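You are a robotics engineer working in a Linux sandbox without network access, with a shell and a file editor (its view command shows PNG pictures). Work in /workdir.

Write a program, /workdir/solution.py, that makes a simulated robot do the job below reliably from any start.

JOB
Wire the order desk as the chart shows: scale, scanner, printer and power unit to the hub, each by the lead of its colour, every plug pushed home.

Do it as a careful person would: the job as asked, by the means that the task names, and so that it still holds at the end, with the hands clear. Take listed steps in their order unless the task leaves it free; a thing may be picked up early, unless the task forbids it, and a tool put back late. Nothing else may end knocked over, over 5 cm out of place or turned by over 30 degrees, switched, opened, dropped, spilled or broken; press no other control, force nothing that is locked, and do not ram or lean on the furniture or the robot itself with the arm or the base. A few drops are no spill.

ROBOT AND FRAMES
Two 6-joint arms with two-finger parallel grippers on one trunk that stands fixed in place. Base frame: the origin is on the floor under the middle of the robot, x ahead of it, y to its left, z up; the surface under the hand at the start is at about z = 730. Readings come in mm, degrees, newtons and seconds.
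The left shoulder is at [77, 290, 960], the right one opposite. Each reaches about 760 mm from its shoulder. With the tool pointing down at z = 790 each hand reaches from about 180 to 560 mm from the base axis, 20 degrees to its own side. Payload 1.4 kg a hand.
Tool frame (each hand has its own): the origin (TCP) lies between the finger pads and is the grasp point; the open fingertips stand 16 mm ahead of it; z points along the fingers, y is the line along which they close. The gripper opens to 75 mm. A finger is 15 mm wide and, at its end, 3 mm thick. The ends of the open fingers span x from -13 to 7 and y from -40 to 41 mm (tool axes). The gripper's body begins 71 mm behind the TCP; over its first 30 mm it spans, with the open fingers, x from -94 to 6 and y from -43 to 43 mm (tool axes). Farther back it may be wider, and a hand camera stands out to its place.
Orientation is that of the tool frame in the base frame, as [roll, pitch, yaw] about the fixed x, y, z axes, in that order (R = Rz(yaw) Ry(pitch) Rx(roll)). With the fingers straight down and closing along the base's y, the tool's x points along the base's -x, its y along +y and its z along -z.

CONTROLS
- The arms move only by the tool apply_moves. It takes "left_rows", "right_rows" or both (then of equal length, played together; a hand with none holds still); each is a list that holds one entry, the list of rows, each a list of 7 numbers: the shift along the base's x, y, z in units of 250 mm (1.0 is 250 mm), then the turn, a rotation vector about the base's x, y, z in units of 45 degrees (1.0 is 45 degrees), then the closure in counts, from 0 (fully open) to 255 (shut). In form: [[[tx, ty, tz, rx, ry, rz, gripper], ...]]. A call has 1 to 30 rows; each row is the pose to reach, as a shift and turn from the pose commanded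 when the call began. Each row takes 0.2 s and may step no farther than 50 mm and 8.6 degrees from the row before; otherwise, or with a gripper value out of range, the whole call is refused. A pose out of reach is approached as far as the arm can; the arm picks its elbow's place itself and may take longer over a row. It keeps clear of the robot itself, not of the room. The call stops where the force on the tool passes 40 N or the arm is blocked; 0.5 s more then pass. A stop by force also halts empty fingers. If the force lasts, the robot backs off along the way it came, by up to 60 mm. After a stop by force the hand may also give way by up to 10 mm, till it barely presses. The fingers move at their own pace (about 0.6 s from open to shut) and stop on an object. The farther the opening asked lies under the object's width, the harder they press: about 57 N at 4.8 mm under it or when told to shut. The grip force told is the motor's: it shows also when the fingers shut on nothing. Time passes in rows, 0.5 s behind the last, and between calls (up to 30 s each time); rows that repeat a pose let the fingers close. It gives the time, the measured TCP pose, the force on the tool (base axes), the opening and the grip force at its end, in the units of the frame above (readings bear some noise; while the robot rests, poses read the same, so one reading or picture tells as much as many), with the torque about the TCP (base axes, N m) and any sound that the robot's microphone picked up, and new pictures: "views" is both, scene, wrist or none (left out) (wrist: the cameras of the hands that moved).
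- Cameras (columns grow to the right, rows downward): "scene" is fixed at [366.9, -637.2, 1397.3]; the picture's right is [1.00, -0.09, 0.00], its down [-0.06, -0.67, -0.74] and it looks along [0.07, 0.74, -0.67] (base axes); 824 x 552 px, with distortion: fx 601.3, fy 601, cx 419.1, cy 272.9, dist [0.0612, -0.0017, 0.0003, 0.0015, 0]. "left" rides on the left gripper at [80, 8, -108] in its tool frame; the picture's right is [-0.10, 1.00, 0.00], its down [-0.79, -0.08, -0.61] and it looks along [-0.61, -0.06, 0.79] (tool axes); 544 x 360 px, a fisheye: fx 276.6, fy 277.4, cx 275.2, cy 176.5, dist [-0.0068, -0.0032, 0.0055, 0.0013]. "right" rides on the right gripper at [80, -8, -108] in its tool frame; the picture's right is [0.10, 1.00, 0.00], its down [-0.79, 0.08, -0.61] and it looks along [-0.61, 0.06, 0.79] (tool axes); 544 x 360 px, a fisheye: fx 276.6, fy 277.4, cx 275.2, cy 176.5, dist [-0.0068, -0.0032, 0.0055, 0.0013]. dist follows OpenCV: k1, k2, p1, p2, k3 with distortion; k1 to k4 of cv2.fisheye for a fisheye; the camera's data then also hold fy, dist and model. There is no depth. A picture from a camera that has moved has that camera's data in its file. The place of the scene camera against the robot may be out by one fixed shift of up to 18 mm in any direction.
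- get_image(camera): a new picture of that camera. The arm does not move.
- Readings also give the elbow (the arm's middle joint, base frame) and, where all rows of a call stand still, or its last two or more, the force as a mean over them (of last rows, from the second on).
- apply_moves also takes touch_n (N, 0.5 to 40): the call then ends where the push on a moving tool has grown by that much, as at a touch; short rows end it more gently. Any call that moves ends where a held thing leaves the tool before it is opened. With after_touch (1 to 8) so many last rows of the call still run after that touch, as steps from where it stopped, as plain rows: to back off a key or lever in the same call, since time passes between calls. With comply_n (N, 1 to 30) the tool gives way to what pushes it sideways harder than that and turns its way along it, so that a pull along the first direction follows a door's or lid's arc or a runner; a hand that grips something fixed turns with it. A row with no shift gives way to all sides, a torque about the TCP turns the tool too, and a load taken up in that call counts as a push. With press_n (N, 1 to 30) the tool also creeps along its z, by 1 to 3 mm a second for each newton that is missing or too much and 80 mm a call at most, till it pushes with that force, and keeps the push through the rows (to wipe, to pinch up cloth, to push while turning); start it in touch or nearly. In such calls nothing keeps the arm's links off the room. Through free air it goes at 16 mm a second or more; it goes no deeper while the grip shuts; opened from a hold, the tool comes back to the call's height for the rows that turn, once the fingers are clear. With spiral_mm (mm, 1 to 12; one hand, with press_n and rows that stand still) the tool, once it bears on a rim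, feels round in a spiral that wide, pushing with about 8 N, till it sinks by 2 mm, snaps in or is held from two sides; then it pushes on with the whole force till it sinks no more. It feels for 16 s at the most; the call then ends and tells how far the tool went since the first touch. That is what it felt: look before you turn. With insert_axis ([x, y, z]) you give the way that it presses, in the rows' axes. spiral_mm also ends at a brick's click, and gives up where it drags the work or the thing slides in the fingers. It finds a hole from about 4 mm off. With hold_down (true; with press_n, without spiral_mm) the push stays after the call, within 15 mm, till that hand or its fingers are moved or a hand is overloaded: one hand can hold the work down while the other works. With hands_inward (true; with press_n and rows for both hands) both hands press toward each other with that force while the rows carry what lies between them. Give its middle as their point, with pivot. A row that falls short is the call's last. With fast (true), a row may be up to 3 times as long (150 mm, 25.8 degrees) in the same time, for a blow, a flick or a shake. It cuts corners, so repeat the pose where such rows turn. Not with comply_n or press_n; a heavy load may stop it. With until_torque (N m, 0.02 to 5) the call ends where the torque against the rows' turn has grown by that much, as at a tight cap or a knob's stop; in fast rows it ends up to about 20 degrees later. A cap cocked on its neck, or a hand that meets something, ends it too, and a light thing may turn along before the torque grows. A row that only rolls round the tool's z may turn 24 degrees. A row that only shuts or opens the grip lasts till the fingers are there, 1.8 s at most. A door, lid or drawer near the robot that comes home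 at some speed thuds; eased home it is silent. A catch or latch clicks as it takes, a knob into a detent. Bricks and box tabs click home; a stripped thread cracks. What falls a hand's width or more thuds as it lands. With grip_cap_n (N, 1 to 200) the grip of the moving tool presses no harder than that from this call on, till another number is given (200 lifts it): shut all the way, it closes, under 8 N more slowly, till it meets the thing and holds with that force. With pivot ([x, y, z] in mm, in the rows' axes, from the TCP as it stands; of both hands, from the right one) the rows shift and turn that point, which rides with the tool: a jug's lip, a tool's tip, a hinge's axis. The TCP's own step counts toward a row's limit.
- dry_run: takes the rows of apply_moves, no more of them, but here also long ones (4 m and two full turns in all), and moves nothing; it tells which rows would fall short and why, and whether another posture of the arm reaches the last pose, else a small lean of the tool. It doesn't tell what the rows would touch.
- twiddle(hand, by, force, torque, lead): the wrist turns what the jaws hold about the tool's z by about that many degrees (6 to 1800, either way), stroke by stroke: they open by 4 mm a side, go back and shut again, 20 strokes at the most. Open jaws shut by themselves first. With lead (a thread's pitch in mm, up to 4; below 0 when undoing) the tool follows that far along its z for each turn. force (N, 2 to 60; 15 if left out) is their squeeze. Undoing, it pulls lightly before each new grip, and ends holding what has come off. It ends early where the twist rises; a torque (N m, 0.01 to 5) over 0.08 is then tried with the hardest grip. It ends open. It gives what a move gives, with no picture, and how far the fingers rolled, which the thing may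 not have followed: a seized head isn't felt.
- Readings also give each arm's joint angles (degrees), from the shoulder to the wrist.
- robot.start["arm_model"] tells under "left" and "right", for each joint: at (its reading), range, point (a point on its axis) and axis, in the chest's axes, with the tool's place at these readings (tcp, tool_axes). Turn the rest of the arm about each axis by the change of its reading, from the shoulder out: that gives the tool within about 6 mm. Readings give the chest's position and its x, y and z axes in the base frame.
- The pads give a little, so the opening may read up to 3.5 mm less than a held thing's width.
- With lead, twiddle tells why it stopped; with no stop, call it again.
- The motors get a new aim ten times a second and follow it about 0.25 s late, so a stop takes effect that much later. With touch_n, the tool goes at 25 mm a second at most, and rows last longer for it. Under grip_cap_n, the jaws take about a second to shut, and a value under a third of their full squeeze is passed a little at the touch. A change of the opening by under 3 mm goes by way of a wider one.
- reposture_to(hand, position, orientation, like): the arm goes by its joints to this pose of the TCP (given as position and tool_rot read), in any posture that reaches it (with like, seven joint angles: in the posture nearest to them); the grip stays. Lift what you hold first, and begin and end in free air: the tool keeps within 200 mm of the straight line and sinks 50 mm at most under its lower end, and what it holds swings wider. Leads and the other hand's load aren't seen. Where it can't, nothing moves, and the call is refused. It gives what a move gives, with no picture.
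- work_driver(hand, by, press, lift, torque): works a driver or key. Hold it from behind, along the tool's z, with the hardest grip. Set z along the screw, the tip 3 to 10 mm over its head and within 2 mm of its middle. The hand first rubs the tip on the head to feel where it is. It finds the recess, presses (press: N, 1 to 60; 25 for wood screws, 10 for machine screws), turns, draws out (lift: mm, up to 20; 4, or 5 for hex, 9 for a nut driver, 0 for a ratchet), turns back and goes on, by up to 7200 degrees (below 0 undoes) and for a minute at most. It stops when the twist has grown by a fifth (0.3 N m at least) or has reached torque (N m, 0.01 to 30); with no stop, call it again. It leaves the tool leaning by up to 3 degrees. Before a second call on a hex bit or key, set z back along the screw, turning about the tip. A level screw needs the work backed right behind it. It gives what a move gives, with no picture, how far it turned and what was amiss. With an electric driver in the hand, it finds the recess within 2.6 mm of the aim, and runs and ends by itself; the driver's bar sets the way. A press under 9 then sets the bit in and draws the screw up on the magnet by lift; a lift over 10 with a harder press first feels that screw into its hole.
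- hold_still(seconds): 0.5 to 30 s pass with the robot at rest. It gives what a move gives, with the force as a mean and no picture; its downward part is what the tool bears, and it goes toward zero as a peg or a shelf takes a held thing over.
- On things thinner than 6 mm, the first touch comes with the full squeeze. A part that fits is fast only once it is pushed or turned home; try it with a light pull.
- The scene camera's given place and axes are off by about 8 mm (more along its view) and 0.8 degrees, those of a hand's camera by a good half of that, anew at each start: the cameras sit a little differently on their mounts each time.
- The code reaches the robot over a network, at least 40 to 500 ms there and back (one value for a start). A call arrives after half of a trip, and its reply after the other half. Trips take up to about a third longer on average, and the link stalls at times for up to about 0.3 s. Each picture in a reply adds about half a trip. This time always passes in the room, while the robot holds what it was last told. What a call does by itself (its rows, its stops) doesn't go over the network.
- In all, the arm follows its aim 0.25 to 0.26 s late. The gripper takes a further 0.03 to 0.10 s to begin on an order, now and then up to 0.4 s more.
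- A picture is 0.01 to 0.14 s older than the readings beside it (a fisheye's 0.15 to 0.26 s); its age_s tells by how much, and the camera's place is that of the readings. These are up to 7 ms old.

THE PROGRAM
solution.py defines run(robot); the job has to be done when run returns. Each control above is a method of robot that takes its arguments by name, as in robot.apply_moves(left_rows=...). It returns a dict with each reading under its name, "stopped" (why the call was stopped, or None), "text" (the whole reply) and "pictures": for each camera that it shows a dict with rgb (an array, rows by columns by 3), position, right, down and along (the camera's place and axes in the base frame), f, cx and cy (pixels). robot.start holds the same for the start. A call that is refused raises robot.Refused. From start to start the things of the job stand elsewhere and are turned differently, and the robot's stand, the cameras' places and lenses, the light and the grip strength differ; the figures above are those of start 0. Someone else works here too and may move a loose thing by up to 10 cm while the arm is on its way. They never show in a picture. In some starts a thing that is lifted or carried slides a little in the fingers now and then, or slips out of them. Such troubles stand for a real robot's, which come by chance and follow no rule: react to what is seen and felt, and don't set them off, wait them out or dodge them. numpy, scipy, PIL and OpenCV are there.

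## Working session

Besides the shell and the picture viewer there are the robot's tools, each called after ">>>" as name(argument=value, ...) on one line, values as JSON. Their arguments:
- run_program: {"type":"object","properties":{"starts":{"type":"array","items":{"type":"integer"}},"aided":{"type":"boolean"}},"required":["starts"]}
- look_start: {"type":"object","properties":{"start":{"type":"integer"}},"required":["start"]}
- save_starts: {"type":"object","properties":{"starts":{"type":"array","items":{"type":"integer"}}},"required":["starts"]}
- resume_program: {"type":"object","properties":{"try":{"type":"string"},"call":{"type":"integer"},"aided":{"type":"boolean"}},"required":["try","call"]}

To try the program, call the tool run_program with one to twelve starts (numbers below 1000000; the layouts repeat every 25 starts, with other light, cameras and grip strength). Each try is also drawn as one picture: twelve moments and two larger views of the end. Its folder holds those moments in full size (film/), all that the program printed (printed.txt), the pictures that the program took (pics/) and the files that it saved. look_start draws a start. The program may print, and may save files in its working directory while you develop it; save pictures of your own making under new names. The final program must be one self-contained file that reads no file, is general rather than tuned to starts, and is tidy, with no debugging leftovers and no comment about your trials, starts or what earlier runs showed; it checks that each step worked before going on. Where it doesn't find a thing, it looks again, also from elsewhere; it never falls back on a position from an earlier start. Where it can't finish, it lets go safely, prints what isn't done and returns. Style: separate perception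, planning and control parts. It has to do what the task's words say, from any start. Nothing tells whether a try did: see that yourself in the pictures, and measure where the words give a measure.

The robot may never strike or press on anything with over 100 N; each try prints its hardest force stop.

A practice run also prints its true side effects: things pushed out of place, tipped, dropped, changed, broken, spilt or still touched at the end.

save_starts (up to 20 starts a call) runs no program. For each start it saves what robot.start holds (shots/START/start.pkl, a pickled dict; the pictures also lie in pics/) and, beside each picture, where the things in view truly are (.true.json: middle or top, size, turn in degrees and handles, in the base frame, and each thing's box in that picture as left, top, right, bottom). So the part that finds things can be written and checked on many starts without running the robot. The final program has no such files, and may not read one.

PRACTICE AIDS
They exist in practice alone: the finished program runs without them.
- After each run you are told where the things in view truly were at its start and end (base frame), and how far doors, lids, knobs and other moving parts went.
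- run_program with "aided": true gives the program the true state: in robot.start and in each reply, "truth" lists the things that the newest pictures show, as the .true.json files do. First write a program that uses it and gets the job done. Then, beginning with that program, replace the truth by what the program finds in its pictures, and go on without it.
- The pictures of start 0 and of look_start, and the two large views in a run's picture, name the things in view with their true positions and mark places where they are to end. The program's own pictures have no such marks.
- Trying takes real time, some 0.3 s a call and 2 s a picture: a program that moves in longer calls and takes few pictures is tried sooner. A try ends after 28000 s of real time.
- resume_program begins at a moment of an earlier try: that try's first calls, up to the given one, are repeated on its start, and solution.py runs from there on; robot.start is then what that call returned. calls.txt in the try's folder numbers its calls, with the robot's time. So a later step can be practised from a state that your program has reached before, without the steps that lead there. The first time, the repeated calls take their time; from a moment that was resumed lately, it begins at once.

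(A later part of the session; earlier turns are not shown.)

```bash
cd /workdir; sed -n 1,290p src/l_job.py
```

```text
# ======================================================================================
# Control: a plug at its socket
# ======================================================================================

class Insertion:
    """Works the plug in a hand along a socket's axis. The arm is soft, so forces are set by leading its joints."""

    FLEX = 0.26
    TRY_FORCE, HOME_FORCE = 5.0, 14.0

    def __init__(self, hand, socket):
        self.hand, self.socket = hand, socket
        self.force = 0.0
        self.face = -0.2
        self.search = Search()
        self.sounds_before = hand.sounds.copy()

    def heard(self, sound):
        return self.hand.sounds[sound] > self.sounds_before[sound]

    @property
    def tip(self):
        """The plug's tip in the socket's frame, allowing for how the arm bends under its push."""
        load = self.hand.load
        return (self.socket.inv @ self.hand.tool @ load.pose).out([load.shape.tip - self.FLEX * self.force, 0, 0])

    def tool_for(self, depth, across=(0.0, 0.0)):
        load = self.hand.load
        return self.socket @ Pose(None, [depth - load.shape.tip, *across]) @ load.pose.inv

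    def _run(self, poses, forces):
        """Each force is in the socket's axes, or a number for one along the way in."""
        forces = np.array([(force, 0, 0) if np.isscalar(force) else force for force in forces], float)
        point = self.hand.load.pose.out([self.hand.load.shape.tip, 0, 0])
        stopped = self.hand.follow(poses, forces @ self.socket.R.T, point)
        self.force = 0.0 if stopped else forces[-1, 0]
        if not self.heard("snap"):
            if not self.hand.holds:
                raise Setback("the plug has left the fingers")
            if stopped and "blocked" not in stopped:
                raise Setback(stopped)

    def push(self, *forces):
        tip = self.tip
        self._run([self.tool_for(tip[0] + 1, tip[1:] * (abs(self.force) < 1))] * len(forces), forces)

    def relax(self):
        if self.force:
            self.push(*(self.force * share for share in (0.6, 0.3, 0.1, 0.0)))

    def touch(self, across):
        """Backs off the face, if it is on it, and comes in lightly."""
        depths = self.face + np.array([-4.8, -5.8, -5.8, -4.3, -2.8, -1.3, 0.2, 1.7])
        easing = [0.5 * self.force, 0.0] if self.force else []
        self._run([self.hand.target] * len(easing) + [self.tool_for(depth, across) for depth in depths],
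                  easing + [0.0] * len(depths))
        if self.tip[0] < -6:
            raise Setback("something is in the hand's way")

    def find_way(self, touches):
        """Touches till the tip goes in, and then drives it home. Tells whether it has snapped in."""
        correction = -0.6 * self.tip[1:]
        for _ in range(touches):
            wanted = self.search.best()
            self.touch(wanted + correction)
            touched = self.tip
            correction = np.clip(correction + 0.5 * (wanted - touched[1:]), -6, 6)
            note("  touch", wanted, touched, "promise %.2f" % self.search.promise(touched[1:]))
            if self.search.promise(touched[1:]) < 0.15 and touched[0] < self.face - 0.5:
                continue
            self.push(2.0, 3.5, self.TRY_FORCE, self.TRY_FORCE)
            tried = self.tip
            note("   try", tried)
            if tried[0] > self.face + 1.2 or tried[0] > touched[0] + 2.0 or self.heard("snap"):
                if self.drive_home():
                    note("ENTERED", self.hand.side, self.hand.load.shape.name, touched)
                    return True
                self.face = min(max(self.face, tried[0] - 0.5), 2.5)
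                self.hand.move(self.tool_for(-10, touched[1:]), pace=3, free=False)
            self.search.rule_out(touched[1:])
        self.relax()
        return False

    def drive_home(self):
        """Pushes, rocking a little, for as long as the plug goes deeper. Tells whether it has snapped in."""
        self.push(7.0, 9.0, 10.5, 12.0, 13.0, self.HOME_FORCE)
        note("   home", self.tip, self.heard("snap"))
        for force in self.HOME_FORCE + np.array([0.0, 1.5, 3.0]):
            depth = self.tip[0]
            if self.heard("snap") or depth < self.face + 0.7:
                break
            self.push(8.0, 12.0, (force, 1.5, 0), (force, 0, 1.5), (force, -1.5, 0), (force, 0, -1.5), force + 1.5, force + 1.5)
            note("   rock", self.tip, self.heard("snap"))
            if self.tip[0] < min(depth + 0.5, self.hand.load.shape.tip - 4):
                break
        if self.heard("snap"):
            self.push(*np.linspace(max(self.force, 6.0), self.HOME_FORCE, 4))
            note("   again", self.tip)
        self.relax()
        note("   relaxed", self.tip)
        return self.heard("snap")

    def pull_out(self):
        """Pulls harder and harder till the plug comes, and tells whether it has.

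        The pull is partly upward, so that the soft wrist does not swing down onto the desk as it springs back.
        """
        for force in (6.0, 10.0, 13.0, 16.0, 19.0):
            self.push(*np.outer(np.linspace(-self.force, force, 4), [-1, 0, 0.45]))
            note("   pull", force, self.tip, self.heard("pop"))
            if self.heard("pop") or self.tip[0] < -8:
                self.force = 0.0
                self.hand.move(self.tool_for(-25, (0, 5)), pace=15, free=False)
                return True
        self.relax()
        return False


# ======================================================================================
# Control: handling plugs
# ======================================================================================

class Worker:
    """Carries out the planner's steps with two hands."""

    RETREAT = np.array([-22.0, 0.0, 34.0])

    def __init__(self, robot, desk):
        self.desk = desk
        self.sounds = Counter()
        self.hands = {side: Hand(robot, side, self.sounds) for side in ("left", "right")}
        self.planner = Planner(desk, {side: hand.linkage for side, hand in self.hands.items()})
        self.slips = Counter()

    def park(self, hand, y):
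        goal = facing([310, hand.sign * y, DESK_Z + 140], 0, 15)
        return hand.move(*self.planner.route(hand.target, goal, hand.gap))

    def travel(self, hand, goal, pace=40.0):
        """Goes to a pose over the desk, after the other hand has made way."""
        other = self.hands["right" if hand.side == "left" else "left"]
        aside = np.clip(other.sign * goal.p[1] + 350, 120, 500)
        stopped = other.sign * other.target.p[1] < aside - 50 and self.park(other, aside)
        carried = 40.0 if hand.load is not None else 0.0
        for _ in range(2):
            if stopped and stopped != FALLS_SHORT:
                break
            stopped = hand.move(*self.planner.route(hand.target, goal, hand.gap, carried), pace=pace, rest=1)
            if not stopped:
                return
        raise Setback(stopped)

    def look_from(self, station):
        hand = self.hands[station.side]
        point = self.desk.pose("bank").out([-station.back, station.left, 140])
        hand.counts = counts_for(75)
        with suppress(Setback):
            self.travel(hand, facing([max(point[0], 290), *point[1:]], station.yaw, station.tilt))
        return hand.look(self.desk)

    def close_on(self, hand, plug, grip):
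        """Shuts the fingers, which square the plug between them, and finds its place there."""
        hand.grip(0)
        hand.load = replace(plug, pose=hand.tool.inv @ plug.pose)
        if not hand.holds:
            raise Setback("the fingers do not hold the plug")
        view = hand.look(self.desk)
        tool = view.camera @ hand.mount.inv
        placed = tool.inv @ plug.pose
        squared = Pose(grip.R.T @ turn([0, turn_vector(grip.R @ placed.R)[1], 0]), placed.p * [1, 0, 1])
        pose, share = fit_plug(view, plug.colour, plug.shape, tool @ squared, (0.5, 1, 1, 1.2, 0.8, 0.7), (5, 3, 2), held=True)
        hand.load.pose = hand.taken = tool.inv @ pose
        note_taken(hand, grip, squared, share)

    def fetch(self, hand, step):
        """Takes a plug from the desk and lifts it."""
        plug, gap = step.plug, step.plug.shape.width + FINGER_ROOM
        hand.counts = counts_for(gap)
        self.travel(hand, self.planner.over(step.grasp(plug), gap))
        for _ in range(3):
            plug = seen_again(hand.look(self.desk), self.desk, plug)
            note("  sight", plug and (round(float(plug.score), 2), plug.middle - step.plug.middle, ang(plug.pose)))
            if plug is None:
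                raise Setback("the plug is not where it was seen")
            grasp = step.grasp(plug)
            if not self.planner.can_take(hand.side, grasp, plug.shape, margin=0.0):
                raise Setback("the plug is out of reach")
            over = self.planner.over(grasp, gap)
            off = hand.tool.step_to(over)
            if np.linalg.norm(off[:3]) < 9 and np.linalg.norm(off[3:]) < 16:
                break
            hand.move(over, pace=15, rest=1)
        up = (over.p - grasp.p) / (over.p - grasp.p)[2]
        stopped = hand.move(grasp.shifted(16 * up), pace=12) or hand.move(grasp.shifted(7 * up), pace=5)
        if not stopped:
            closer = refound(hand.look(self.desk), plug, 1.5)
            note("  closer", closer and (round(closer.score, 2), level(plug).into(level(closer).p)))
            plug = closer or plug
            grasp = step.grasp(plug)
            hand.move(grasp.shifted([0, 0, -0.6]), pace=2, free=False)
            if 1.4 < hand.tool.p[2] - grasp.p[2] < 6:
                hand.shift(np.clip(grasp.p - hand.tool.p, -2.5, 2.5), pace=1.5, free=False)
        note("  down", level(plug, step.skew).into(hand.tool.p) - step.grip.p, "pitch %.1f" % pitch_of(plug.pose.R[:, 0]))
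        if hand.tool.p[2] > grasp.p[2] + 6:
            hand.move(over, pace=12)
            raise Setback("the fingers do not get down to the plug")
        self.close_on(hand, replace(plug, pose=level(plug, step.skew)), step.grip)
        hand.shift(22 * up, pace=8)

    def take_hold(self, hand, step):
        """Grips a plug that is in its socket."""
        hand.counts = counts_for(step.port.shape.width + FINGER_ROOM)
        self.travel(hand, (step.plug.pose @ step.grip).shifted(self.RETREAT))
        view = hand.look(self.desk)
        plug = find_seated(view, self.desk, step.port)
        if plug is None:
            if filled(view, self.desk, step.port) is False:
                self.desk.seated.discard(step.port)
            raise Setback("the plug is not seen in its socket")
        grasp = plug.pose @ step.grip
        hand.move(grasp.shifted(0.4 * self.RETREAT), pace=8)
        hand.move(grasp, pace=4, rest=1)
        if np.linalg.norm(hand.tool.p - grasp.p) > 6:
            hand.shift(self.RETREAT, pace=12)
            raise Setback("the fingers do not get to the plug")
        self.close_on(hand, plug, step.grip)

    def check_load(self, hand, port):
        """Looks whether the plug still sits in the fingers as it was taken, and renews its place there."""
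        if not hand.holds:
            raise Setback("the plug has left the fingers")
        view = hand.look(self.desk)
        tool, load = view.camera @ hand.mount.inv, hand.load
        taken = tool @ hand.taken
        pose, share = fit_plug(view, load.colour, load.shape, taken, (0.5, 3, 0.7, 0.3, 0.4, 0.6), (3, 2), held=True)
        slid, slid_share = fit_plug(view, load.colour, load.shape, taken, (0.5, 1, 0.7, 4, 0.5, 4), (10, 6, 3, 2), held=True)
        rear = np.array([-load.shape.length, 0, 0])
        moved = np.linalg.norm(taken.into(pose.out(rear)) - rear)
        note_load(hand, taken, pose, share, slid, slid_share, moved)
        if slid_share > share + 0.15 or share < 0.45 or moved > 1.3:
            self.slips[port] += 1
            if slid_share > share:
                pose, load.pose = slid, tool.inv @ slid
            if self.slips[port] <= 2 or max(share, slid_share) < 0.35:
                raise Setback("the plug has slid in the fingers")
        load.pose = tool.inv @ pose
        return view

    def let_go(self, hand):
        hand.grip(min(max(hand.gap, hand.load.shape.width) + FINGER_ROOM, 75))
        hand.load = hand.taken = None
        on_desk = hand.tool.p[2] < DESK_Z + 30
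        hand.move(self.planner.over(hand.target, hand.gap) if on_desk else hand.target.shifted(self.RETREAT), pace=12, rest=1)

    def lay_down(self, hand, spot):
        tool = spot @ hand.load.pose.inv
        self.travel(hand, tool.shifted([0, 0, 20]), pace=25)
        hand.look(self.desk)
        hand.move(tool.shifted([0, 0, 7]), pace=6)
        hand.move(tool.shifted([0, 0, 1]), pace=2, free=False)
        self.let_go(hand)

    def face_socket(self, hand, port):
        """Brings the plug before its socket, and makes sure of the socket's place."""
        body = FRONTS[port.device].body
        for _ in range(3):
            goal = self.planner.before(port, hand.load.pose.inv)
            self.travel(hand, goal, pace=25)
            self.desk.loosen(body, 1.5, 0.7)
            view = self.check_load(hand, port)
            if view.located and body != "bank" and view.good.get(port.device, 0) < 4:
                self.desk.forget(body)
            if not view.located or not self.desk.knows(port):
                break
            if np.linalg.norm(self.planner.before(port, hand.load.pose.inv).p - goal.p) < 30:
                return
        raise Setback("the socket is not seen")

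    def plug_in(self, hand, step):
        port = step.port
        off = (step.grip @ hand.load.pose).p
        if (abs(off[0]) > 4.5 or off[2] < -2.5) and self.slips[port] < 2:
            self.slips[port] += 1
            raise Setback("the plug sits badly in the fingers")
        self.face_socket(hand, port)
        insertion = Insertion(hand, self.desk.socket(port))
        try:
            for _ in range(3):
```

```bash
cd /workdir; sed -n 290,545p src/l_job.py; cat shim.py
```

```text
            for _ in range(3):
                hand.move(insertion.tool_for(-10), pace=10, rest=1)
                self.check_load(hand, port)
                insertion.socket = self.desk.socket(port)
                note("  before", insertion.tip, "room %.1f" % self.planner.room(insertion.tool_for(port.shape.tip), hand.gap))
                if insertion.find_way(5):
                    self.desk.seated.add(port)
                    self.let_go(hand)
                    note_seat(self, hand, port)
                    return
                self.desk.loosen(FRONTS[port.device].body, 1.0, 0.5)
            raise Setback("the plug does not go in")
        except Setback:
            hand.move(insertion.tool_for(min(insertion.tip[0], 0) - 25), pace=5, free=False)
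            raise

    def draw(self, hand, step):
        """Takes a piece of bare lead and draws it low over the desk to a spot."""
        grasp, goal, gap = step.grasp(step.plug), step.spot @ step.grip, PIECE.width + FINGER_ROOM
        hand.counts = counts_for(gap)
        self.travel(hand, self.planner.over(grasp, gap))
        hand.look(self.desk)
        hand.move(grasp.shifted([0, 0, 16]), pace=12)
        hand.move(grasp.shifted([0, 0, 7]), pace=5)
        for press in (2.0, 6.0):
            hand.move(grasp.shifted([0, 0, -press]), pace=2, rest=1, free=False)
            hand.grip(0)
            caught = hand.gap > LEAD_RADIUS / 3
            note("  draw", hand.gap, hand.tool.p - grasp.p)
            if caught:
                hand.move(grasp.shifted([0, 0, 6]), pace=4, free=False)
                hand.move(goal.shifted([0, 0, 6]), pace=8, rest=1, free=False)
            hand.grip(gap)
            if caught:
                break
        hand.move(self.planner.over(hand.target, gap), pace=12, rest=1)
        if not caught:
            raise Setback("the fingers do not catch the lead")

    def carry_out(self, step):
        hand = self.hands[step.side]
        if step.kind == "plug":
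            self.fetch(hand, step)
            self.plug_in(hand, step)
        elif step.kind == "move":
            self.fetch(hand, step)
            self.lay_down(hand, step.spot)
        elif step.kind == "draw":
            self.draw(hand, step)
        elif step.kind == "press":
            self.take_hold(hand, step)
            Insertion(hand, self.desk.socket(step.port)).drive_home()
            self.let_go(hand)
        else:
            self.take_hold(hand, step)
            if not Insertion(hand, self.desk.socket(step.port)).pull_out():
                raise Setback("the plug does not come out")
            self.desk.seated.discard(step.port)
            self.lay_down(hand, step.spot)

    def shove_scale(self):
        """Slides the scale a finger's width to the left, with the shut fingers on its front."""
        hand, left, way = self.hands["left"], 108.0, heading(23)[:, 0]

        def tool(depth):
            return self.desk.pose("scale") @ facing([0, left, 52] + depth * way, 0, 62) @ Pose(None, [0, 0, -16])

        hand.counts = counts_for(0)
        self.travel(hand, tool(-27))
        hand.look(self.desk)
        hand.move(tool(-9), pace=5, rest=1)
        poses = [tool(depth) for depth in (-4, -4, -4, -2, 0, 2, 4, 6, 8, 10)]
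        forces = np.outer([4, 8, 11, 13, 14, 15, 15, 15, 15, 15], self.desk.pose("scale").R @ way)
        if not hand.follow(poses, forces, [0, 0, 16]):
            hand.follow(poses[-1:] * 4, np.outer([0.6, 0.3, 0.1, 0], forces[-1]), [0, 0, 16])
        hand.move(tool(-32), pace=8)
        self.desk.forget("scale")


# ======================================================================================
# Control: the job
# ======================================================================================

class Job:
    """Looks, plans one step, carries it out, and looks again."""

    MOST_STEPS = 45
    MOST_SHOVES = 2

    def __init__(self, robot):
        self.desk = Desk()
        self.worker = Worker(robot, self.desk)
        self.planner = self.worker.planner
        self.sightings = {}
        self.leads = {}
        self.history = []
        self.contrary = Counter()
        self.suspects = []
        self.shoves = 0

    @property
    def open_ports(self):
        return [port for port in PORTS if port not in self.desk.seated]

    @property
    def plugs(self):
        return loose_plugs(self.sightings.values(), self.open_ports)

    @property
    def all_latched(self):
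        """Whether the snaps and pops that were heard account for every plug in a socket."""
        return self.worker.sounds["snap"] - self.worker.sounds["pop"] >= len(self.desk.seated)

    def find_bank(self):
        for y, tilt, z in ((150, 0, 880), (120, 22, 870), (220, 30, 850), (120, 35, 830)):
            for hand in self.worker.hands.values():
                hand.move(facing([290 + tilt, hand.sign * y, z], 0, tilt), rest=1)
                hand.look(self.desk)
            if "bank" in self.desk.names:
                return True
        return False

    def inspect(self, sighting):
        """Brings what is known of the sockets into line with the pictures, once two of them agree."""
        for port, seen in sighting.sockets.items():
            self.contrary[port] = 0 if seen == (port in self.desk.seated) else self.contrary[port] + 1
            note_contrary(self, port, seen)
            if self.contrary[port] >= 2:
                self.contrary[port] = 0
                self.desk.seated ^= {port}
                self.suspects.insert(0, port)
                self.sightings.clear()

    def unaccounted(self):
        """The ports whose plug or socket is yet to be seen. The seated ones count if one may be out, and at the end."""
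        found = set(self.plugs) | {port for sighting in self.sightings.values() for port in self.desk.seated & set(sighting.sockets)}
        if self.open_ports and self.all_latched:
            found |= self.desk.seated
        return [port for port in PORTS if port not in found or self.contrary[port] or not self.desk.knows(port)]

    def next_station(self):
        """A station that is due for a look: one near the work that is left, or one that may show what is missing."""
        missing, bank = self.unaccounted(), self.desk.pose("bank")
        work = [bank.into(self.desk.socket(port).p)[1] for port in filter(self.desk.knows, self.open_ports or PORTS)]
        for station in STATIONS + OTHER_STATIONS:
            near = station in STATIONS and any(abs(left - station.left) < 130 for left in work)
            if station not in self.sightings and (near or any(map(station.may_show, missing))):
                return station
        return None

    def survey(self):
        for _ in range(2 * len(STATIONS + OTHER_STATIONS)):
            station = self.next_station()
            if station is None:
                break
            self.sightings[station] = Sighting(self.worker.look_from(station), self.desk)
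            self.inspect(self.sightings[station])
        self.leads = find_leads(list(self.sightings.values()), self.desk, self.plugs)

    def disturb(self, *points):
        """Forgets what was seen near the places where something has been moved."""
        sides = self.desk.pose("bank").into(np.array(points))[:, 1]
        self.sightings = {station: sighting for station, sighting in self.sightings.items()
                          if not sides.min() - 260 < station.left < sides.max() + 260}

    def next_step(self):
        self.suspects = [port for port in self.suspects if port in self.desk.seated and not self.all_latched]
        for port in filter(self.desk.knows, self.suspects):
            self.suspects.remove(port)
            return min(self.planner.socket_steps("press", port, 0.0), key=lambda step: step.cost)
        return Outlook(self.planner, self.history).next_step(tuple(self.leads.values()))

    def recover(self, hand, step):
        """After a setback: lays down what the hand has lifted, and lets go."""
        if hand.holds and hand.tool.p[2] > DESK_Z + 30 and step.port not in self.desk.seated:
            spot = step.spot
            if spot is None and self.desk.knows(step.port):
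                spot = Outlook(self.planner, []).spot_for(self.leads, replace(step, grip=hand.load.pose.inv))
            self.worker.lay_down(hand, spot or level(step.plug))
        elif hand.load is not None:
            self.worker.let_go(hand)

    def attempt(self, step):
        hand, pops = self.worker.hands[step.side], self.worker.sounds["pop"]
        note_step(self, step)
        try:
            self.worker.carry_out(step)
        except Setback as setback:
            print(f"Setback with {step.port}: {setback}.")
            note("SETBACK", setback)
            self.recover(hand, step)
        finally:
            self.history.append(step)
            self.disturb(step.plug.middle, hand.tool.p)
            if self.worker.sounds["pop"] > pops + (step.kind == "unplug"):
                self.sightings.clear()
                self.suspects = sorted(filter(self.desk.knows, self.desk.seated), key=lambda port: (
                    np.linalg.norm(self.desk.socket(port).p - step.plug.middle) - 100 * (port == MATE[step.port])))

    def advance(self):
        """One round of looking and acting. Tells whether there was something to do."""
        checkpoint(self)
        self.survey()
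        note_plugs(self)
        if SCALE_PORT in self.open_ports and self.desk.knows(SCALE_PORT) and self.shoves < self.MOST_SHOVES \
                and self.planner.is_cramped(SCALE_PORT):
            note("STEP shove")
            self.shoves += 1
            self.disturb(self.desk.socket(SCALE_PORT).p)
            self.worker.shove_scale()
            return True
        step = self.next_step()
        if step is not None:
            self.attempt(step)
        return step is not None

    def clear_hands(self):
        for hand in self.worker.hands.values():
            if hand.load is not None:
                self.worker.let_go(hand)
            self.worker.park(hand, max(hand.sign * hand.target.p[1], 200))

    def run(self):
        if not self.find_bank():
            return
        idle = 0
        for _ in range(self.MOST_STEPS):
            try:
                idle = 0 if self.advance() else idle + 1
            except Setback as setback:
                print(f"Setback: {setback}.")
                note("SETBACK outside", setback)
                self.clear_hands()
            if idle and (idle > 2 or not self.open_ports):
                break
            if idle:
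                self.sightings.clear()
        note_all_seats(self)
        self.clear_hands()


def run(robot):
    robot = Spy(robot)
    job = Job(robot)
    job = resumed(job, robot)
    try:
        job.run()
    except robot.Refused as refusal:
        print(f"The robot refused a move: {refusal}")
        job.clear_hands()
    for port in job.open_ports:
        print(f"Not done: {port}.")
    if not job.all_latched:
        print("Not sure: one plug may not be fully home.")
    elif not job.open_ports:
        print("All eight plugs are home.")


# ---- dev shim
import pickle, os, time
np.set_printoptions(precision=2, suppress=True, linewidth=220)
_F = None
_S = dict(n=0, t=0, truth=[], looks=[], t0=time.time())
RESUME = None
def note(*a):
    global _F
    if _F is None: _F = open('log.txt', 'w')
    print(*a, file=_F, flush=True)
class Spy:
    def __init__(s, r):
        s.r = r; s.start = r.start; s.Refused = r.Refused
        if RESUME:
            for p in RESUME['start']['pictures'].values(): p['rgb'] = np.zeros((360, 544, 3), np.uint8)
            s.start = {**RESUME['start'], **r.start, 'pictures': RESUME['start']['pictures']}
        pickle.dump({**s.start, 'pictures': {k: {a: b for a, b in p.items() if a != 'rgb'} for k, p in s.start['pictures'].items()}}, open('start.pkl', 'wb'))
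    def __getattr__(s, k):
        def f(**kw):
            o = getattr(s.r, k)(**kw); _S['n'] += 1
            if 'time_s' in o: _S['t'] = o['time_s']
            if o.get('truth'): _S['truth'] = o['truth']
            if k == 'apply_moves':
                h = 'left' if 'left_rows' in kw else 'right'
                ex = [l for l in o['text'].split('\n') if not l.startswith(('left_', 'right_', 'chest', 'time', 'stops so')) and 'joints allow' not in l]
                note('    #%d t=%.0f' % (_S['n'], o['time_s']), h[0], len(kw[h + '_rows'][0]), o[h + '_position'], 'F', o[h + '_contact_force'], 'gap', o[h + '_finger_gap'], ex or '')
            elif k == 'dry_run' and 'short' in o['text']: note('    #%d' % _S['n'], o['text'][:200])
            return o
        return f
def ang(P): return 'yaw %.1f pitch %.1f roll %.1f' % (yaw_of(P.R[:, 0]), pitch_of(P.R[:, 0]), pitch_of(P.R[:, 1]))
def _p(P): return (P.R, P.p)
def note_look(hand, view, desk):
    note('   look #%d' % _S['n'], hand.side[0], view.located and view.good, hand.error)
    _S['looks'].append(dict(n=_S['n'], side=hand.side, camera=_p(view.camera), mount=_p(hand.mount), read=_p(hand.read), gap=hand.gap, located=view.located,
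        names=list(desk.names), places=desk.places.copy(), cov=desk.covariance.copy(), seated=[PORTS.index(p) for p in desk.seated], truth=_S['truth'],
        load=hand.load and (hand.load.colour, hand.load.shape.name, _p(hand.load.pose))))
    pickle.dump(_S['looks'], open('looks.pkl', 'wb'))
def _d(Q): return '%s %s' % (Q.p.round(1), turn_vector(Q.R).round(1))
def _nm(q): return '%s/%s' % (q.colour[0], q.device[:3])
def _tilt(g): return 90 + pitch_of(g.R[:, 2]) if g.R[0, 2] > 0 else -90 - pitch_of(g.R[:, 2])
def note_taken(hand, grip, squared, share):
    note('  taken gap %.1f share %.2f' % (hand.gap, share), 'vs plan', _d(grip @ hand.taken), 'vs guess', _d(squared.inv @ hand.taken))
def note_load(hand, taken, pose, share, slid, slid_share, moved):
    note('  load gap %.1f' % hand.gap, 'tight %.2f' % share, _d(taken.inv @ pose), 'moved %.1f' % moved, 'loose %.2f' % slid_share, _d(taken.inv @ slid))
def _ds(s): return '%s:%s:%s%.0f' % (s.kind[0], _nm(s.port), s.side[0], _tilt(s.grip))
def note_options(unaided, troubled, options):
    best = {}
    for c, s in sorted(options, key=lambda o: o[0]): best.setdefault((s.kind, s.port), (c, s))
    note(' options rest %.1f' % unaided, [_nm(p) for p in troubled], ' '.join('%s=%.1f(%.1f)' % (_ds(s), c, s.cost) for c, s in list(best.values())[:10]))
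def note_step(job, step):
    L = tuple(job.leads.values()); O = Outlook(job.planner, []); own = job.leads.get(step.port.colour); cc = ''
    if own is not None and not step.plug.raised:
        goal = step.spot or job.desk.socket(step.port)
        cc = ' '.join(['c%s%.1f' % (o.colour[0], v) for o in L for v in [O.clash(step.plug, step.grip, step.skew, o)] if v > .5] + ['s%s%.1f' % (o.colour[0], v) for o in L if o is not own for v in [snag(own, step.plug, goal, o)] if v > .5])
    note('STEP #%d t=%.0f real=%.0f' % (_S['n'], _S['t'], time.time() - _S['t0']), step.kind, _nm(step.port), step.side, 'tilt %.0f' % _tilt(step.grip), 'SKEW %d' % step.skew if step.skew else '', 'cost %.1f' % step.cost,
         step.plug.middle.round(0), 'yaw %.0f' % yaw_of(step.plug.pose.R[:, 0]), 'SPOT %s' % step.spot.p.round(0) if step.spot is not None else '', 'GUESS' if not step.plug.score else '', cc)
    _S.setdefault('moments', []).append(dict(n=_S['n'], line='STEP #%d %s' % (_S['n'], _ds(step)), desk=(list(job.desk.names), job.desk.places.copy(), [PORTS.index(p) for p in job.desk.seated]),
        leads={c: dict(ends=[(p.pose.R, p.pose.p, p.score) for p in l.ends.values()], curve=l.curve, dips=l.dips, miss=0) for c, l in job.leads.items()},
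        step=(step.kind, PORTS.index(step.port), step.side, _p(step.grip), _p(step.plug.pose), step.spot and _p(step.spot), step.skew)))
    pickle.dump(_S['moments'], open('moments.pkl', 'wb'))
def note_plugs(job):
    plugs = job.plugs
    note('PLUGS', ' '.join('%s(%d,%d|%d|%.2f)' % (_nm(q), *p.middle[:2], yaw_of(p.pose.R[:, 0]), p.score) for q, p in plugs.items()), 'missing', [_nm(q) for q in job.open_ports if q not in plugs])
    note(' map', job.desk.names, job.desk.places.round(1).tolist())
def note_contrary(job, port, seen):
    if job.contrary[port]: note('CONTRARY #%d' % _S['n'], _nm(port), seen)
def _seat(desk, view, port):
    P = find_seated(view, desk, port)
    return '%s %s' % (_nm(port), P and '%s %.2f' % (desk.socket(port).into(P.pose.p).round(1), P.score))
def note_seat(worker, hand, port): note('SEAT', _seat(worker.desk, hand.look(worker.desk), port))
def note_all_seats(job):
    for s in job.sightings.values(): note('SEATS', ' | '.join(_seat(job.desk, s.view, p) for p in PORTS if job.desk.knows(p) and filled(s.view, job.desk, p) is not None))
    note('END t=%.0f real=%.0f' % (_S['t'], time.time() - _S['t0']), dict(job.worker.sounds), [_nm(p) for p in job.open_ports])
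def _state(o):
    return {k: (('Pose', v.R, v.p) if isinstance(v, Pose) else v) for k, v in vars(o).items() if k not in ('robot', 'lens', 'linkage', 'load', 'sounds')}
def checkpoint(job):
    d = job.desk
    pickle.dump(dict(hands={s: _state(h) for s, h in job.worker.hands.items()}, desk=(d.names, d.places, d.covariance, [PORTS.index(p) for p in d.seated]), n=_S['n'],
        sounds=dict(job.worker.sounds), shoves=job.shoves), open('ck_%d.pkl' % _S['n'], 'wb'))
    note('CHECKPOINT', _S['n'])
    if _S['t'] > 1000: note('END cut'); raise SystemExit
def resumed(job, robot):
    if RESUME:
        c = RESUME; _S['n'] = c['n']
        for s, h in job.worker.hands.items():
            for k, v in c['hands'][s].items(): setattr(h, k, Pose(v[1], v[2]) if isinstance(v, tuple) and v[0] == 'Pose' else v)
        d = job.desk; d.names, d.places, d.covariance = c['desk'][:3]; d.seated.update(PORTS[i] for i in c['desk'][3])
        job.worker.sounds.update(c['sounds']); job.shoves = c['shoves']
        job.find_bank = lambda: True
    return job
_run = run
def run(robot):
    import traceback, sys, io
    out, sys.stdout = sys.stdout, io.StringIO()
    try: _run(robot)
    except SystemExit: print('CUT')
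    except Exception: note('END CRASH', traceback.format_exc()); print('CRASH')
    text, sys.stdout = sys.stdout.getvalue().splitlines(), out
    print(len([l for l in text if l.startswith('Setback')]), 'setbacks;', ' '.join(l for l in text if not l.startswith('Setback'))[:120])
```

```bash
cd /workdir; cat src/a_head.py src/b_things.py src/b_zarm.py src/g_plugs.py
```

```text
"""Wires the order desk: four leads, eight plugs, each pushed home in the socket of its colour.

The arms' readings are off by degrees, so every fine measure is taken from a hand camera: the print
on the devices' fronts tells where the camera is, and a plug's outline tells where the plug is.
Units are mm and degrees. The file has four parts: models, perception, planning and control.
"""
import base64
import itertools
import zlib
from collections import Counter
from contextlib import suppress
from dataclasses import dataclass, replace
from functools import lru_cache

import cv2
import numpy as np
from scipy import ndimage
from scipy.spatial.transform import Rotation


# ======================================================================================
# Geometry
# ======================================================================================

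def turn(vector):
    """Rotation matrix of a rotation vector in degrees."""
    return cv2.Rodrigues(np.radians(np.asarray(vector, float)))[0]


def turn_vector(matrix):
    return np.degrees(cv2.Rodrigues(matrix)[0].ravel())


def heading(yaw, pitch=0.0, roll=0.0):
    """Axes of a thing whose x points along yaw, raised by pitch."""
    return turn([0, 0, yaw]) @ turn([0, -pitch, 0]) @ turn([roll, 0, 0])


def yaw_of(vector):
    return float(np.degrees(np.arctan2(vector[1], vector[0])))


def wrap(angle):
    return (angle + 180.0) % 360.0 - 180.0


def unit(vector):
    return vector / (np.linalg.norm(vector, axis=-1, keepdims=True) + 1e-12)


def pitch_of(vector):
    return float(np.degrees(np.arctan2(vector[2], np.hypot(vector[0], vector[1]))))


class Pose:
    """A rigid frame: its axes R (columns) and its origin p."""

    def __init__(self, R=None, p=(0.0, 0.0, 0.0)):
        self.R = np.eye(3) if R is None else np.asarray(R, float)
        self.p = np.asarray(p, float)

    def __matmul__(self, other):
        return Pose(self.R @ other.R, self.R @ other.p + self.p)

    @property
    def inv(self):
        return Pose(self.R.T, -self.R.T @ self.p)

    def out(self, points):
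        """Points of this frame, in the outer one."""
        return np.asarray(points, float) @ self.R.T + self.p

    def into(self, points):
        return (np.asarray(points, float) - self.p) @ self.R

    def shifted(self, by):
        return Pose(self.R, self.p + by)

    def nudged(self, step, about=None):
        """Turned by step[:3] about a point (the origin if none), then shifted by step[3:]."""
        about = self.p if about is None else about
        R = turn(step[:3])
        return Pose(R @ self.R, about + R @ (self.p - about) + step[3:])

    def step_to(self, other):
        return np.concatenate([turn_vector(other.R @ self.R.T), other.p - self.p])


def between(start, end, most_mm, most_degrees):
    """Poses in even steps from start (left out) to end."""
    step = start.step_to(end)
    count = int(max(1, np.ceil(np.linalg.norm(step[3:]) / most_mm), np.ceil(np.linalg.norm(step[:3]) / most_degrees)))
    return [start.nudged(step * (k + 1) / count) for k in range(count)]


# ======================================================================================
# Models of the things
# ======================================================================================

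DESK_Z = 730.0
SOCKET_HEIGHT = 40.0
STRIP_HEIGHT = 22.5
PRINT_GRAIN = 0.5
PRINT_TOP, PRINT_BOTTOM = 66.0, 4.0


class Front:
    """A device's front, in the frame of the body that it belongs to (y to the left, z up).

    Hub, scanner and power unit are screwed down in one line and make up one body, the bank.
    `rows` are the lines of print (first, last, height) besides the sockets' own words and strips.
    """

    def __init__(self, name, body, left, right, sockets, rows):
        self.name, self.body, self.left, self.right, self.sockets = name, body, left, right, sockets
        self.pale = body != "bank"
        packed = np.frombuffer(zlib.decompress(base64.b64decode(PRINT[name])), np.uint8)
        levels = np.stack([packed >> shift & 3 for shift in (6, 4, 2, 0)], 1)
        self.ink = levels.reshape(-1, round((left - right) / PRINT_GRAIN)).astype(np.float32) / 3
        self.outline = np.array([(u, v) for u in np.linspace(left, right, 5) for v in (PRINT_BOTTOM, PRINT_TOP)])
        patches = []
        for middle in sockets.values():
            patches += [(middle + side, STRIP_HEIGHT, 7, 6.5) for side in (-14, 14)]
            patches += [(middle + side, 58.5, 7, 6.5) for side in (-13, -4.5, 4.5, 13)]
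            patches += [(middle, SOCKET_HEIGHT, 10, 8)]
        for first, last, height in rows:
            patches += [(u, height, 7, 6.5) for u in np.linspace(first, last, int(abs(last - first) / 9) + 2)]
        self.patches = np.array(patches, float)


FRONTS = {front.name: front for front in (
    Front("hub", "bank", 92, -92, {"red": 69.0, "yellow": 23.0, "blue": -23.0, "white": -69.0}, [(45, -45, 10.5)]),
    Front("scanner", "bank", 171, 111, {"red": 141.0}, [(163, 119, 10.5)]),
    Front("power", "bank", -119, -163, {"white": -141.0}, [(-134, -148, 10.5)]),
    Front("printer", "printer", 22, -88, {"blue": 0.0}, [(-10, -77, 10.5)]),
    Front("scale", "scale", 142, -22, {"yellow": 0.0}, [(102, 25, 11), (136, 72, 30), (136, 72, 54)]),
)}
BODIES = {"bank": FRONTS["hub"], "printer": FRONTS["printer"], "scale": FRONTS["scale"]}


def box(low, high):
    return np.array([(x, y, z) for x in (low[0], high[0]) for y in (low[1], high[1]) for z in (low[2], high[2])], float)


# The devices as boxes (lowest and highest corner) in the frame of their body.
BOXES = {
    "bank": [((0, -95, 0), (135, 95, 68)), ((0, 111, 0), (90, 171, 68)), ((0, -164, 0), (90, -118, 68)),
             ((-1, 112, 138), (68, 171, 188)), ((45, 128, 68), (80, 154, 150))],
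    "printer": [((0, -157, 0), (150, 23, 85)), ((15, -157, 85), (150, 23, 128))],
    "scale": [((0, -28, 0), (190, 152, 75))],
}


class Shape:
    """A kind of plug. Its frame lies in the shoulder of its body; x points along the metal tip."""

    BOOT = 10.0

    def __init__(self, name, length, width, height, tip, tip_width, round_body=False):
        self.name, self.length, self.width, self.height = name, length, width, height
        self.tip, self.tip_width, self.round = tip, tip_width, round_body
        angles = np.radians(np.arange(0, 360, 15) + 7.5)
        circle = np.stack([np.cos(angles), np.sin(angles)], 1)
        bevel = 1.0
        corner = np.array([width, height]) / 2 - bevel
        rim = circle * (width / 2 - bevel) if round_body else np.sign(circle) * corner
        self.body = np.vstack([self._ring(x, rim + circle * bevel * grow) for x, grow in
                               ((0, 0.3), (-0.3, 0.75), (-bevel, 1), (bevel - length, 1), (0.3 - length, 0.75), (-length, 0.3))])
        self.boot = np.vstack([self._ring(-length, circle * 4.0), self._ring(-length - self.BOOT, circle * 3.0)])
        self.tail = np.vstack([self._ring(-length - self.BOOT - x, circle * 2.3) for x in (0, 8)])

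    @staticmethod
    def _ring(x, points):
        return np.column_stack([np.full(len(points), float(x)), points])


USB_A = Shape("USB-A", 27.0, 16.2, 9.2, 10, 12)
USB_C = Shape("USB-C", 26.7, 13.3, 8.3, 7, 8.3)
JACK = Shape("jack", 28.3, 11.55, 11.55, 14, 3.5, round_body=True)
BARREL = Shape("barrel", 28.5, 11.9, 11.9, 10, 5.5, round_body=True)
NETWORK = Shape("network", 27.0, 14.25, 11.1, 14, 11.7)

# A piece of bare lead, as the fingers make room for it.
PIECE = Shape("piece", 20.0, 10.0, 4.6, 0, 0)

# The chart: for each lead, its two sockets from left to right, with the plug that each takes.
WIRING = {
    "red": (("scanner", JACK), ("hub", USB_A)),
    "white": (("hub", BARREL), ("power", BARREL)),
    "yellow": (("scale", USB_C), ("hub", USB_A)),
    "blue": (("hub", NETWORK), ("printer", NETWORK)),
}


@dataclass(frozen=True)
class Port:
    device: str
    colour: str
    shape: Shape

    def __str__(self):
        return f"the {self.colour} lead's plug in the {self.device}"


PORTS = [Port(device, colour, shape) for colour, ends in WIRING.items() for device, shape in ends]
MATE = {port: other for port in PORTS for other in PORTS if other.colour == port.colour and other != port}
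ENDS = {colour: [port for port in PORTS if port.colour == colour] for colour in WIRING}
SCALE_PORT = Port("scale", "yellow", USB_C)

# A lead's length between its boots, and its bends at rest: at both boots and at eleven even places between them.
LEAD_LENGTH = {"red": 266.0, "white": 266.0, "yellow": 360.0, "blue": 360.0}
SHORT_BENDS = np.radians([1, -10, 3, 19, 26, 33, 36, 33, 26, 19, 3, -10, 1])
LONG_BENDS = np.radians([1, -7, 26, 29, 22, 14, 10, 14, 22, 29, 26, -7, 1])
REST_BENDS = {"red": SHORT_BENDS, "white": SHORT_BENDS, "yellow": LONG_BENDS, "blue": LONG_BENDS}
LEAD_RADIUS = 2.3

# A socket's mouth stands out of its front by so much, and a plug that is home rests against it.
RIM = 0.8

# A finger's corners in the tool frame, y counted outward from its pad.
FINGER = np.array([(6, 0, 16), (6, 2.4, 16), (-4.5, 0, 16), (-4.5, 2.4, 16), (6, 7.5, -10), (6, 0, -10),
                   (6, 24.5, -49), (6, 25.5, -68), (6, 0, -68), (-45, 0, -40), (-45, 20, -60), (-18, 0, -3)], float)
FINGER_PIECES = ((0, 1, 2, 3, 4, 5, 11), (4, 5, 6, 7, 8, 9, 10, 11))


@lru_cache(64)
def hand_points(gap):
    """Points on the edges of the fingers, of the gripper's plate and of the camera, in the tool frame."""
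    half = gap / 2
    edges = [[(6, half + 25, -66), (6, half + 7, -10), (6, half + 2.4, 16), (-5, half + 2.4, 16), (-40, half + 14, -22),
              (-60, half + 22, -36), (-96, 36, -48), (-96, 0, -48)],
             [(-96, 0, -70), (-96, 42, -70), (3, 42, -70), (3, 42, -83), (-96, 42, -83), (-96, 0, -100)],
             [(75, 22, -100), (105, 22, -112), (90, 22, -138)], [(105, 22, -112), (105, 0, -112)]]
    points = np.vstack([np.linspace(a, b, int(np.linalg.norm(np.subtract(a, b)) / 8) + 2)
                        for edge in edges for a, b in zip(edge, edge[1:])])
    return np.vstack([points, points * [1, -1, 1]])


class Linkage:
    """An arm's kinematics, and its joints as springs with friction. Poses are as read."""

    JOINTS = [0, 1, 3, 4, 5, 6]
    STIFFNESS = np.radians([80.0, 80.0, 80.0, 10.0, 10.0, 10.0]) * 1000
    DEAD_BAND = np.array([0.18, 0.43, 0.30, 0.33, 0.24, 0.24])
    WRIST_RADIUS = 30.0

    def __init__(self, start, side):
        model, chest = start["arm_model"][side], np.array(start["chest position"])
        self.at = np.array(model["at"])[self.JOINTS]
        self.range = np.array(model["range"], float)[self.JOINTS]
        self.points = np.array(model["point"])[self.JOINTS] + chest
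        self.axes = unit(np.array(model["axis"], float)[self.JOINTS])
        self.rest = Pose(Rotation.from_matrix(np.array(model["tool_axes"]).T).as_matrix(), model["tcp"] + chest)

    def chain(self, angles):
        """The tool's pose, and each joint's axis and point, at these angles."""
        R, p, axes, points = np.eye(3), np.zeros(3), [], []
        for axis, point, angle in zip(self.axes, self.points, angles - self.at):
            axes.append(R @ axis)
            points.append(R @ point + p)
            R = R @ turn(axis * angle)
            p = points[-1] - R @ point
        return Pose(R, p) @ self.rest, np.array(axes), np.array(points)

    def pose(self, angles):
        return self.chain(angles)[0]

    def solve(self, pose, angles):
        """Joint angles for a pose, starting from near ones."""
        for _ in range(30):
            tool, axes, points = self.chain(angles)
            jacobian = np.vstack([axes.T, np.radians(np.cross(axes, tool.p - points)).T])
            step = np.linalg.solve(jacobian.T @ jacobian + 1e-4 * np.eye(6), jacobian.T @ tool.step_to(pose))
            angles = angles + step * min(1.0, 25 / (np.abs(step).max() + 1e-9))
            if np.abs(step).max() < 0.002:
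                break
        return angles

    def wrist_points(self, angles):
        """Middles of the balls that hold the wrist's motors."""
        tool, axes, points = self.chain(angles)
        return np.vstack([np.linspace(tool.out([-44, 0, -115]), points[3], 6), points[4] + np.outer([-10, 15], axes[4])])

    def wind_up(self, angles, force, point):
        """How far the joints' aims must lead their angles for the tool to exert a force at a point."""
        _, axes, points = self.chain(angles)
        return np.cross(axes, point - points) @ force / self.STIFFNESS


# ======================================================================================
# Perception: plugs
# ======================================================================================

def contrast(view, colour):
    """A picture in which a lead of this colour is brighter than anything round it."""
    tints(view)
    r, g, b = np.moveaxis(view.balanced, -1, 0)
    mixes = {"red": lambda: r - (g + b) / 2, "yellow": lambda: (r + g) / 2 - b,
             "blue": lambda: b - r, "white": lambda: np.minimum(np.minimum(r, g), b)}
    return np.ascontiguousarray(mixes[colour](), np.float32)


def crossed(view, colour):
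    """The pixels in and next to things of the other bright colours, where this colour's edges cannot be seen."""
    others = np.max([tint for other, tint in tints(view).items() if other not in (colour, "white")], axis=0)
    return cv2.dilate((others > 0.25).astype(np.uint8), np.ones((5, 5), np.uint8)) > 0


def outline(view, shape, pose, count=56):
    """Points of the body's silhouette: (points in the plug's frame, their pixels, outward normals)."""
    pixels = view.pixel(pose.out(shape.body))
    ring = cv2.convexHull(pixels.astype(np.float32), returnPoints=False).ravel()
    ring = np.r_[ring, ring[0]]
    run = np.r_[0, np.cumsum(np.linalg.norm(np.diff(pixels[ring], axis=0), axis=1))]
    at = (np.arange(count) + 0.5) * run[-1] / count
    points = np.stack([np.interp(at, run, axis) for axis in shape.body[ring].T], 1)
    ahead, behind = (np.stack([np.interp((at + d) % run[-1], run, axis) for axis in pixels[ring].T], 1) for d in (1, -1))
    normals = unit(ahead - behind)[:, ::-1] * [1, -1]
    pixels = view.pixel(pose.out(points))
    normals *= np.sign(((pixels - pixels.mean(0)) * normals).sum())
    boot = cv2.convexHull(view.pixel(pose.out(np.vstack([shape.boot, shape.tail]))).astype(np.float32))
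    free = np.array([cv2.pointPolygonTest(boot, (float(x), float(y)), True) < -1.5 for x, y in pixels + normals])
    return points[free], pixels[free], normals[free]


def find_edges(view, image, blind, shape, pose, reach):
    """Where the silhouette is seen: (points in the plug's frame, seen pixels, normals), and the share seen."""
    points, pixels, normals = outline(view, shape, pose)
    usable = view.lens.holds(pixels, reach + 2) & (sample(blind, pixels[None])[0] == 0)
    points, pixels, normals = points[usable], pixels[usable], normals[usable]
    if len(points) < 8:
        return None, 0.0
    steps = np.arange(-reach - 2, reach + 2.01, 0.25)
    along = normals[:, ::-1] * [1, -1]
    profiles = sum(sample(image, pixels[:, None] + normals[:, None] * steps[:, None] + along[:, None] * side)
                   for side in (-1, 0, 1)) / 3
    fall = -ndimage.gaussian_filter1d(profiles, 3.0, axis=1, order=1)[:, 7:-7] * 4
    steps = steps[7:-7]
    best = np.argmax(fall * np.exp(-0.5 * (steps / (1.2 * reach)) ** 2), axis=1)
    rows = np.arange(len(best))
    for _ in range(4):
        best = np.clip(best, 1, len(steps) - 2)
        best += np.argmax(np.stack([fall[rows, best + d] for d in (-1, 0, 1)]), 0) - 1
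    inner = (best > 0) & (best < len(steps) - 1)
    best = np.clip(best, 1, len(steps) - 2)
    before, peak, after = (fall[rows, best + d] for d in (-1, 0, 1))
    offsets = steps[best] + 0.125 * np.clip((after - before) / np.maximum(2 * peak - before - after, 1e-9), -1, 1)
    strong = inner & (peak > max(0.12 * np.percentile(peak, 75), 0.02))
    return (points[strong], (pixels + normals * offsets[:, None])[strong], normals[strong]), len(points)


def fit_plug(view, colour, shape, guess, doubt, reaches, held=False):
    """Fits a plug's pose to its silhouette in a picture.

    `doubt` is the spread of the guess in the plug's own axes: three turns about the middle of its
    body, three shifts. Blur may swell the silhouette a little. Returns the pose and the share of
    the silhouette that agrees with it.
    """
    middle = np.array([-shape.length * (0.63 if held else 0.5), 0, 0])
    image = contrast(view, colour)
    blind = ((view.hidden & (not held)) | crossed(view, colour)).astype(np.float32)
    information = np.diag(1 / np.r_[doubt, 0.4 if held else 0.1] ** 2)
    x, share = np.zeros(7), 0.0

    def posed(x):
        return guess @ Pose().nudged(x[:6], middle)

    def misses(x):
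        points, pixels, normals = edges
        return (((view.pixel(posed(x).out(points)) - pixels) * normals).sum(1)[:, None] + x[6]) / 0.5

    for reach in reaches:
        edges, count = find_edges(view, image, blind, shape, posed(x), reach)
        if edges is None or not len(edges[0]):
            return guess, 0.0
        x, _ = least_squares(misses, x, information, np.zeros(7), 4, 0.7 * reach)
        share = (np.abs(misses(x)) < 1.6).sum() / count
    return posed(x), float(share)
```

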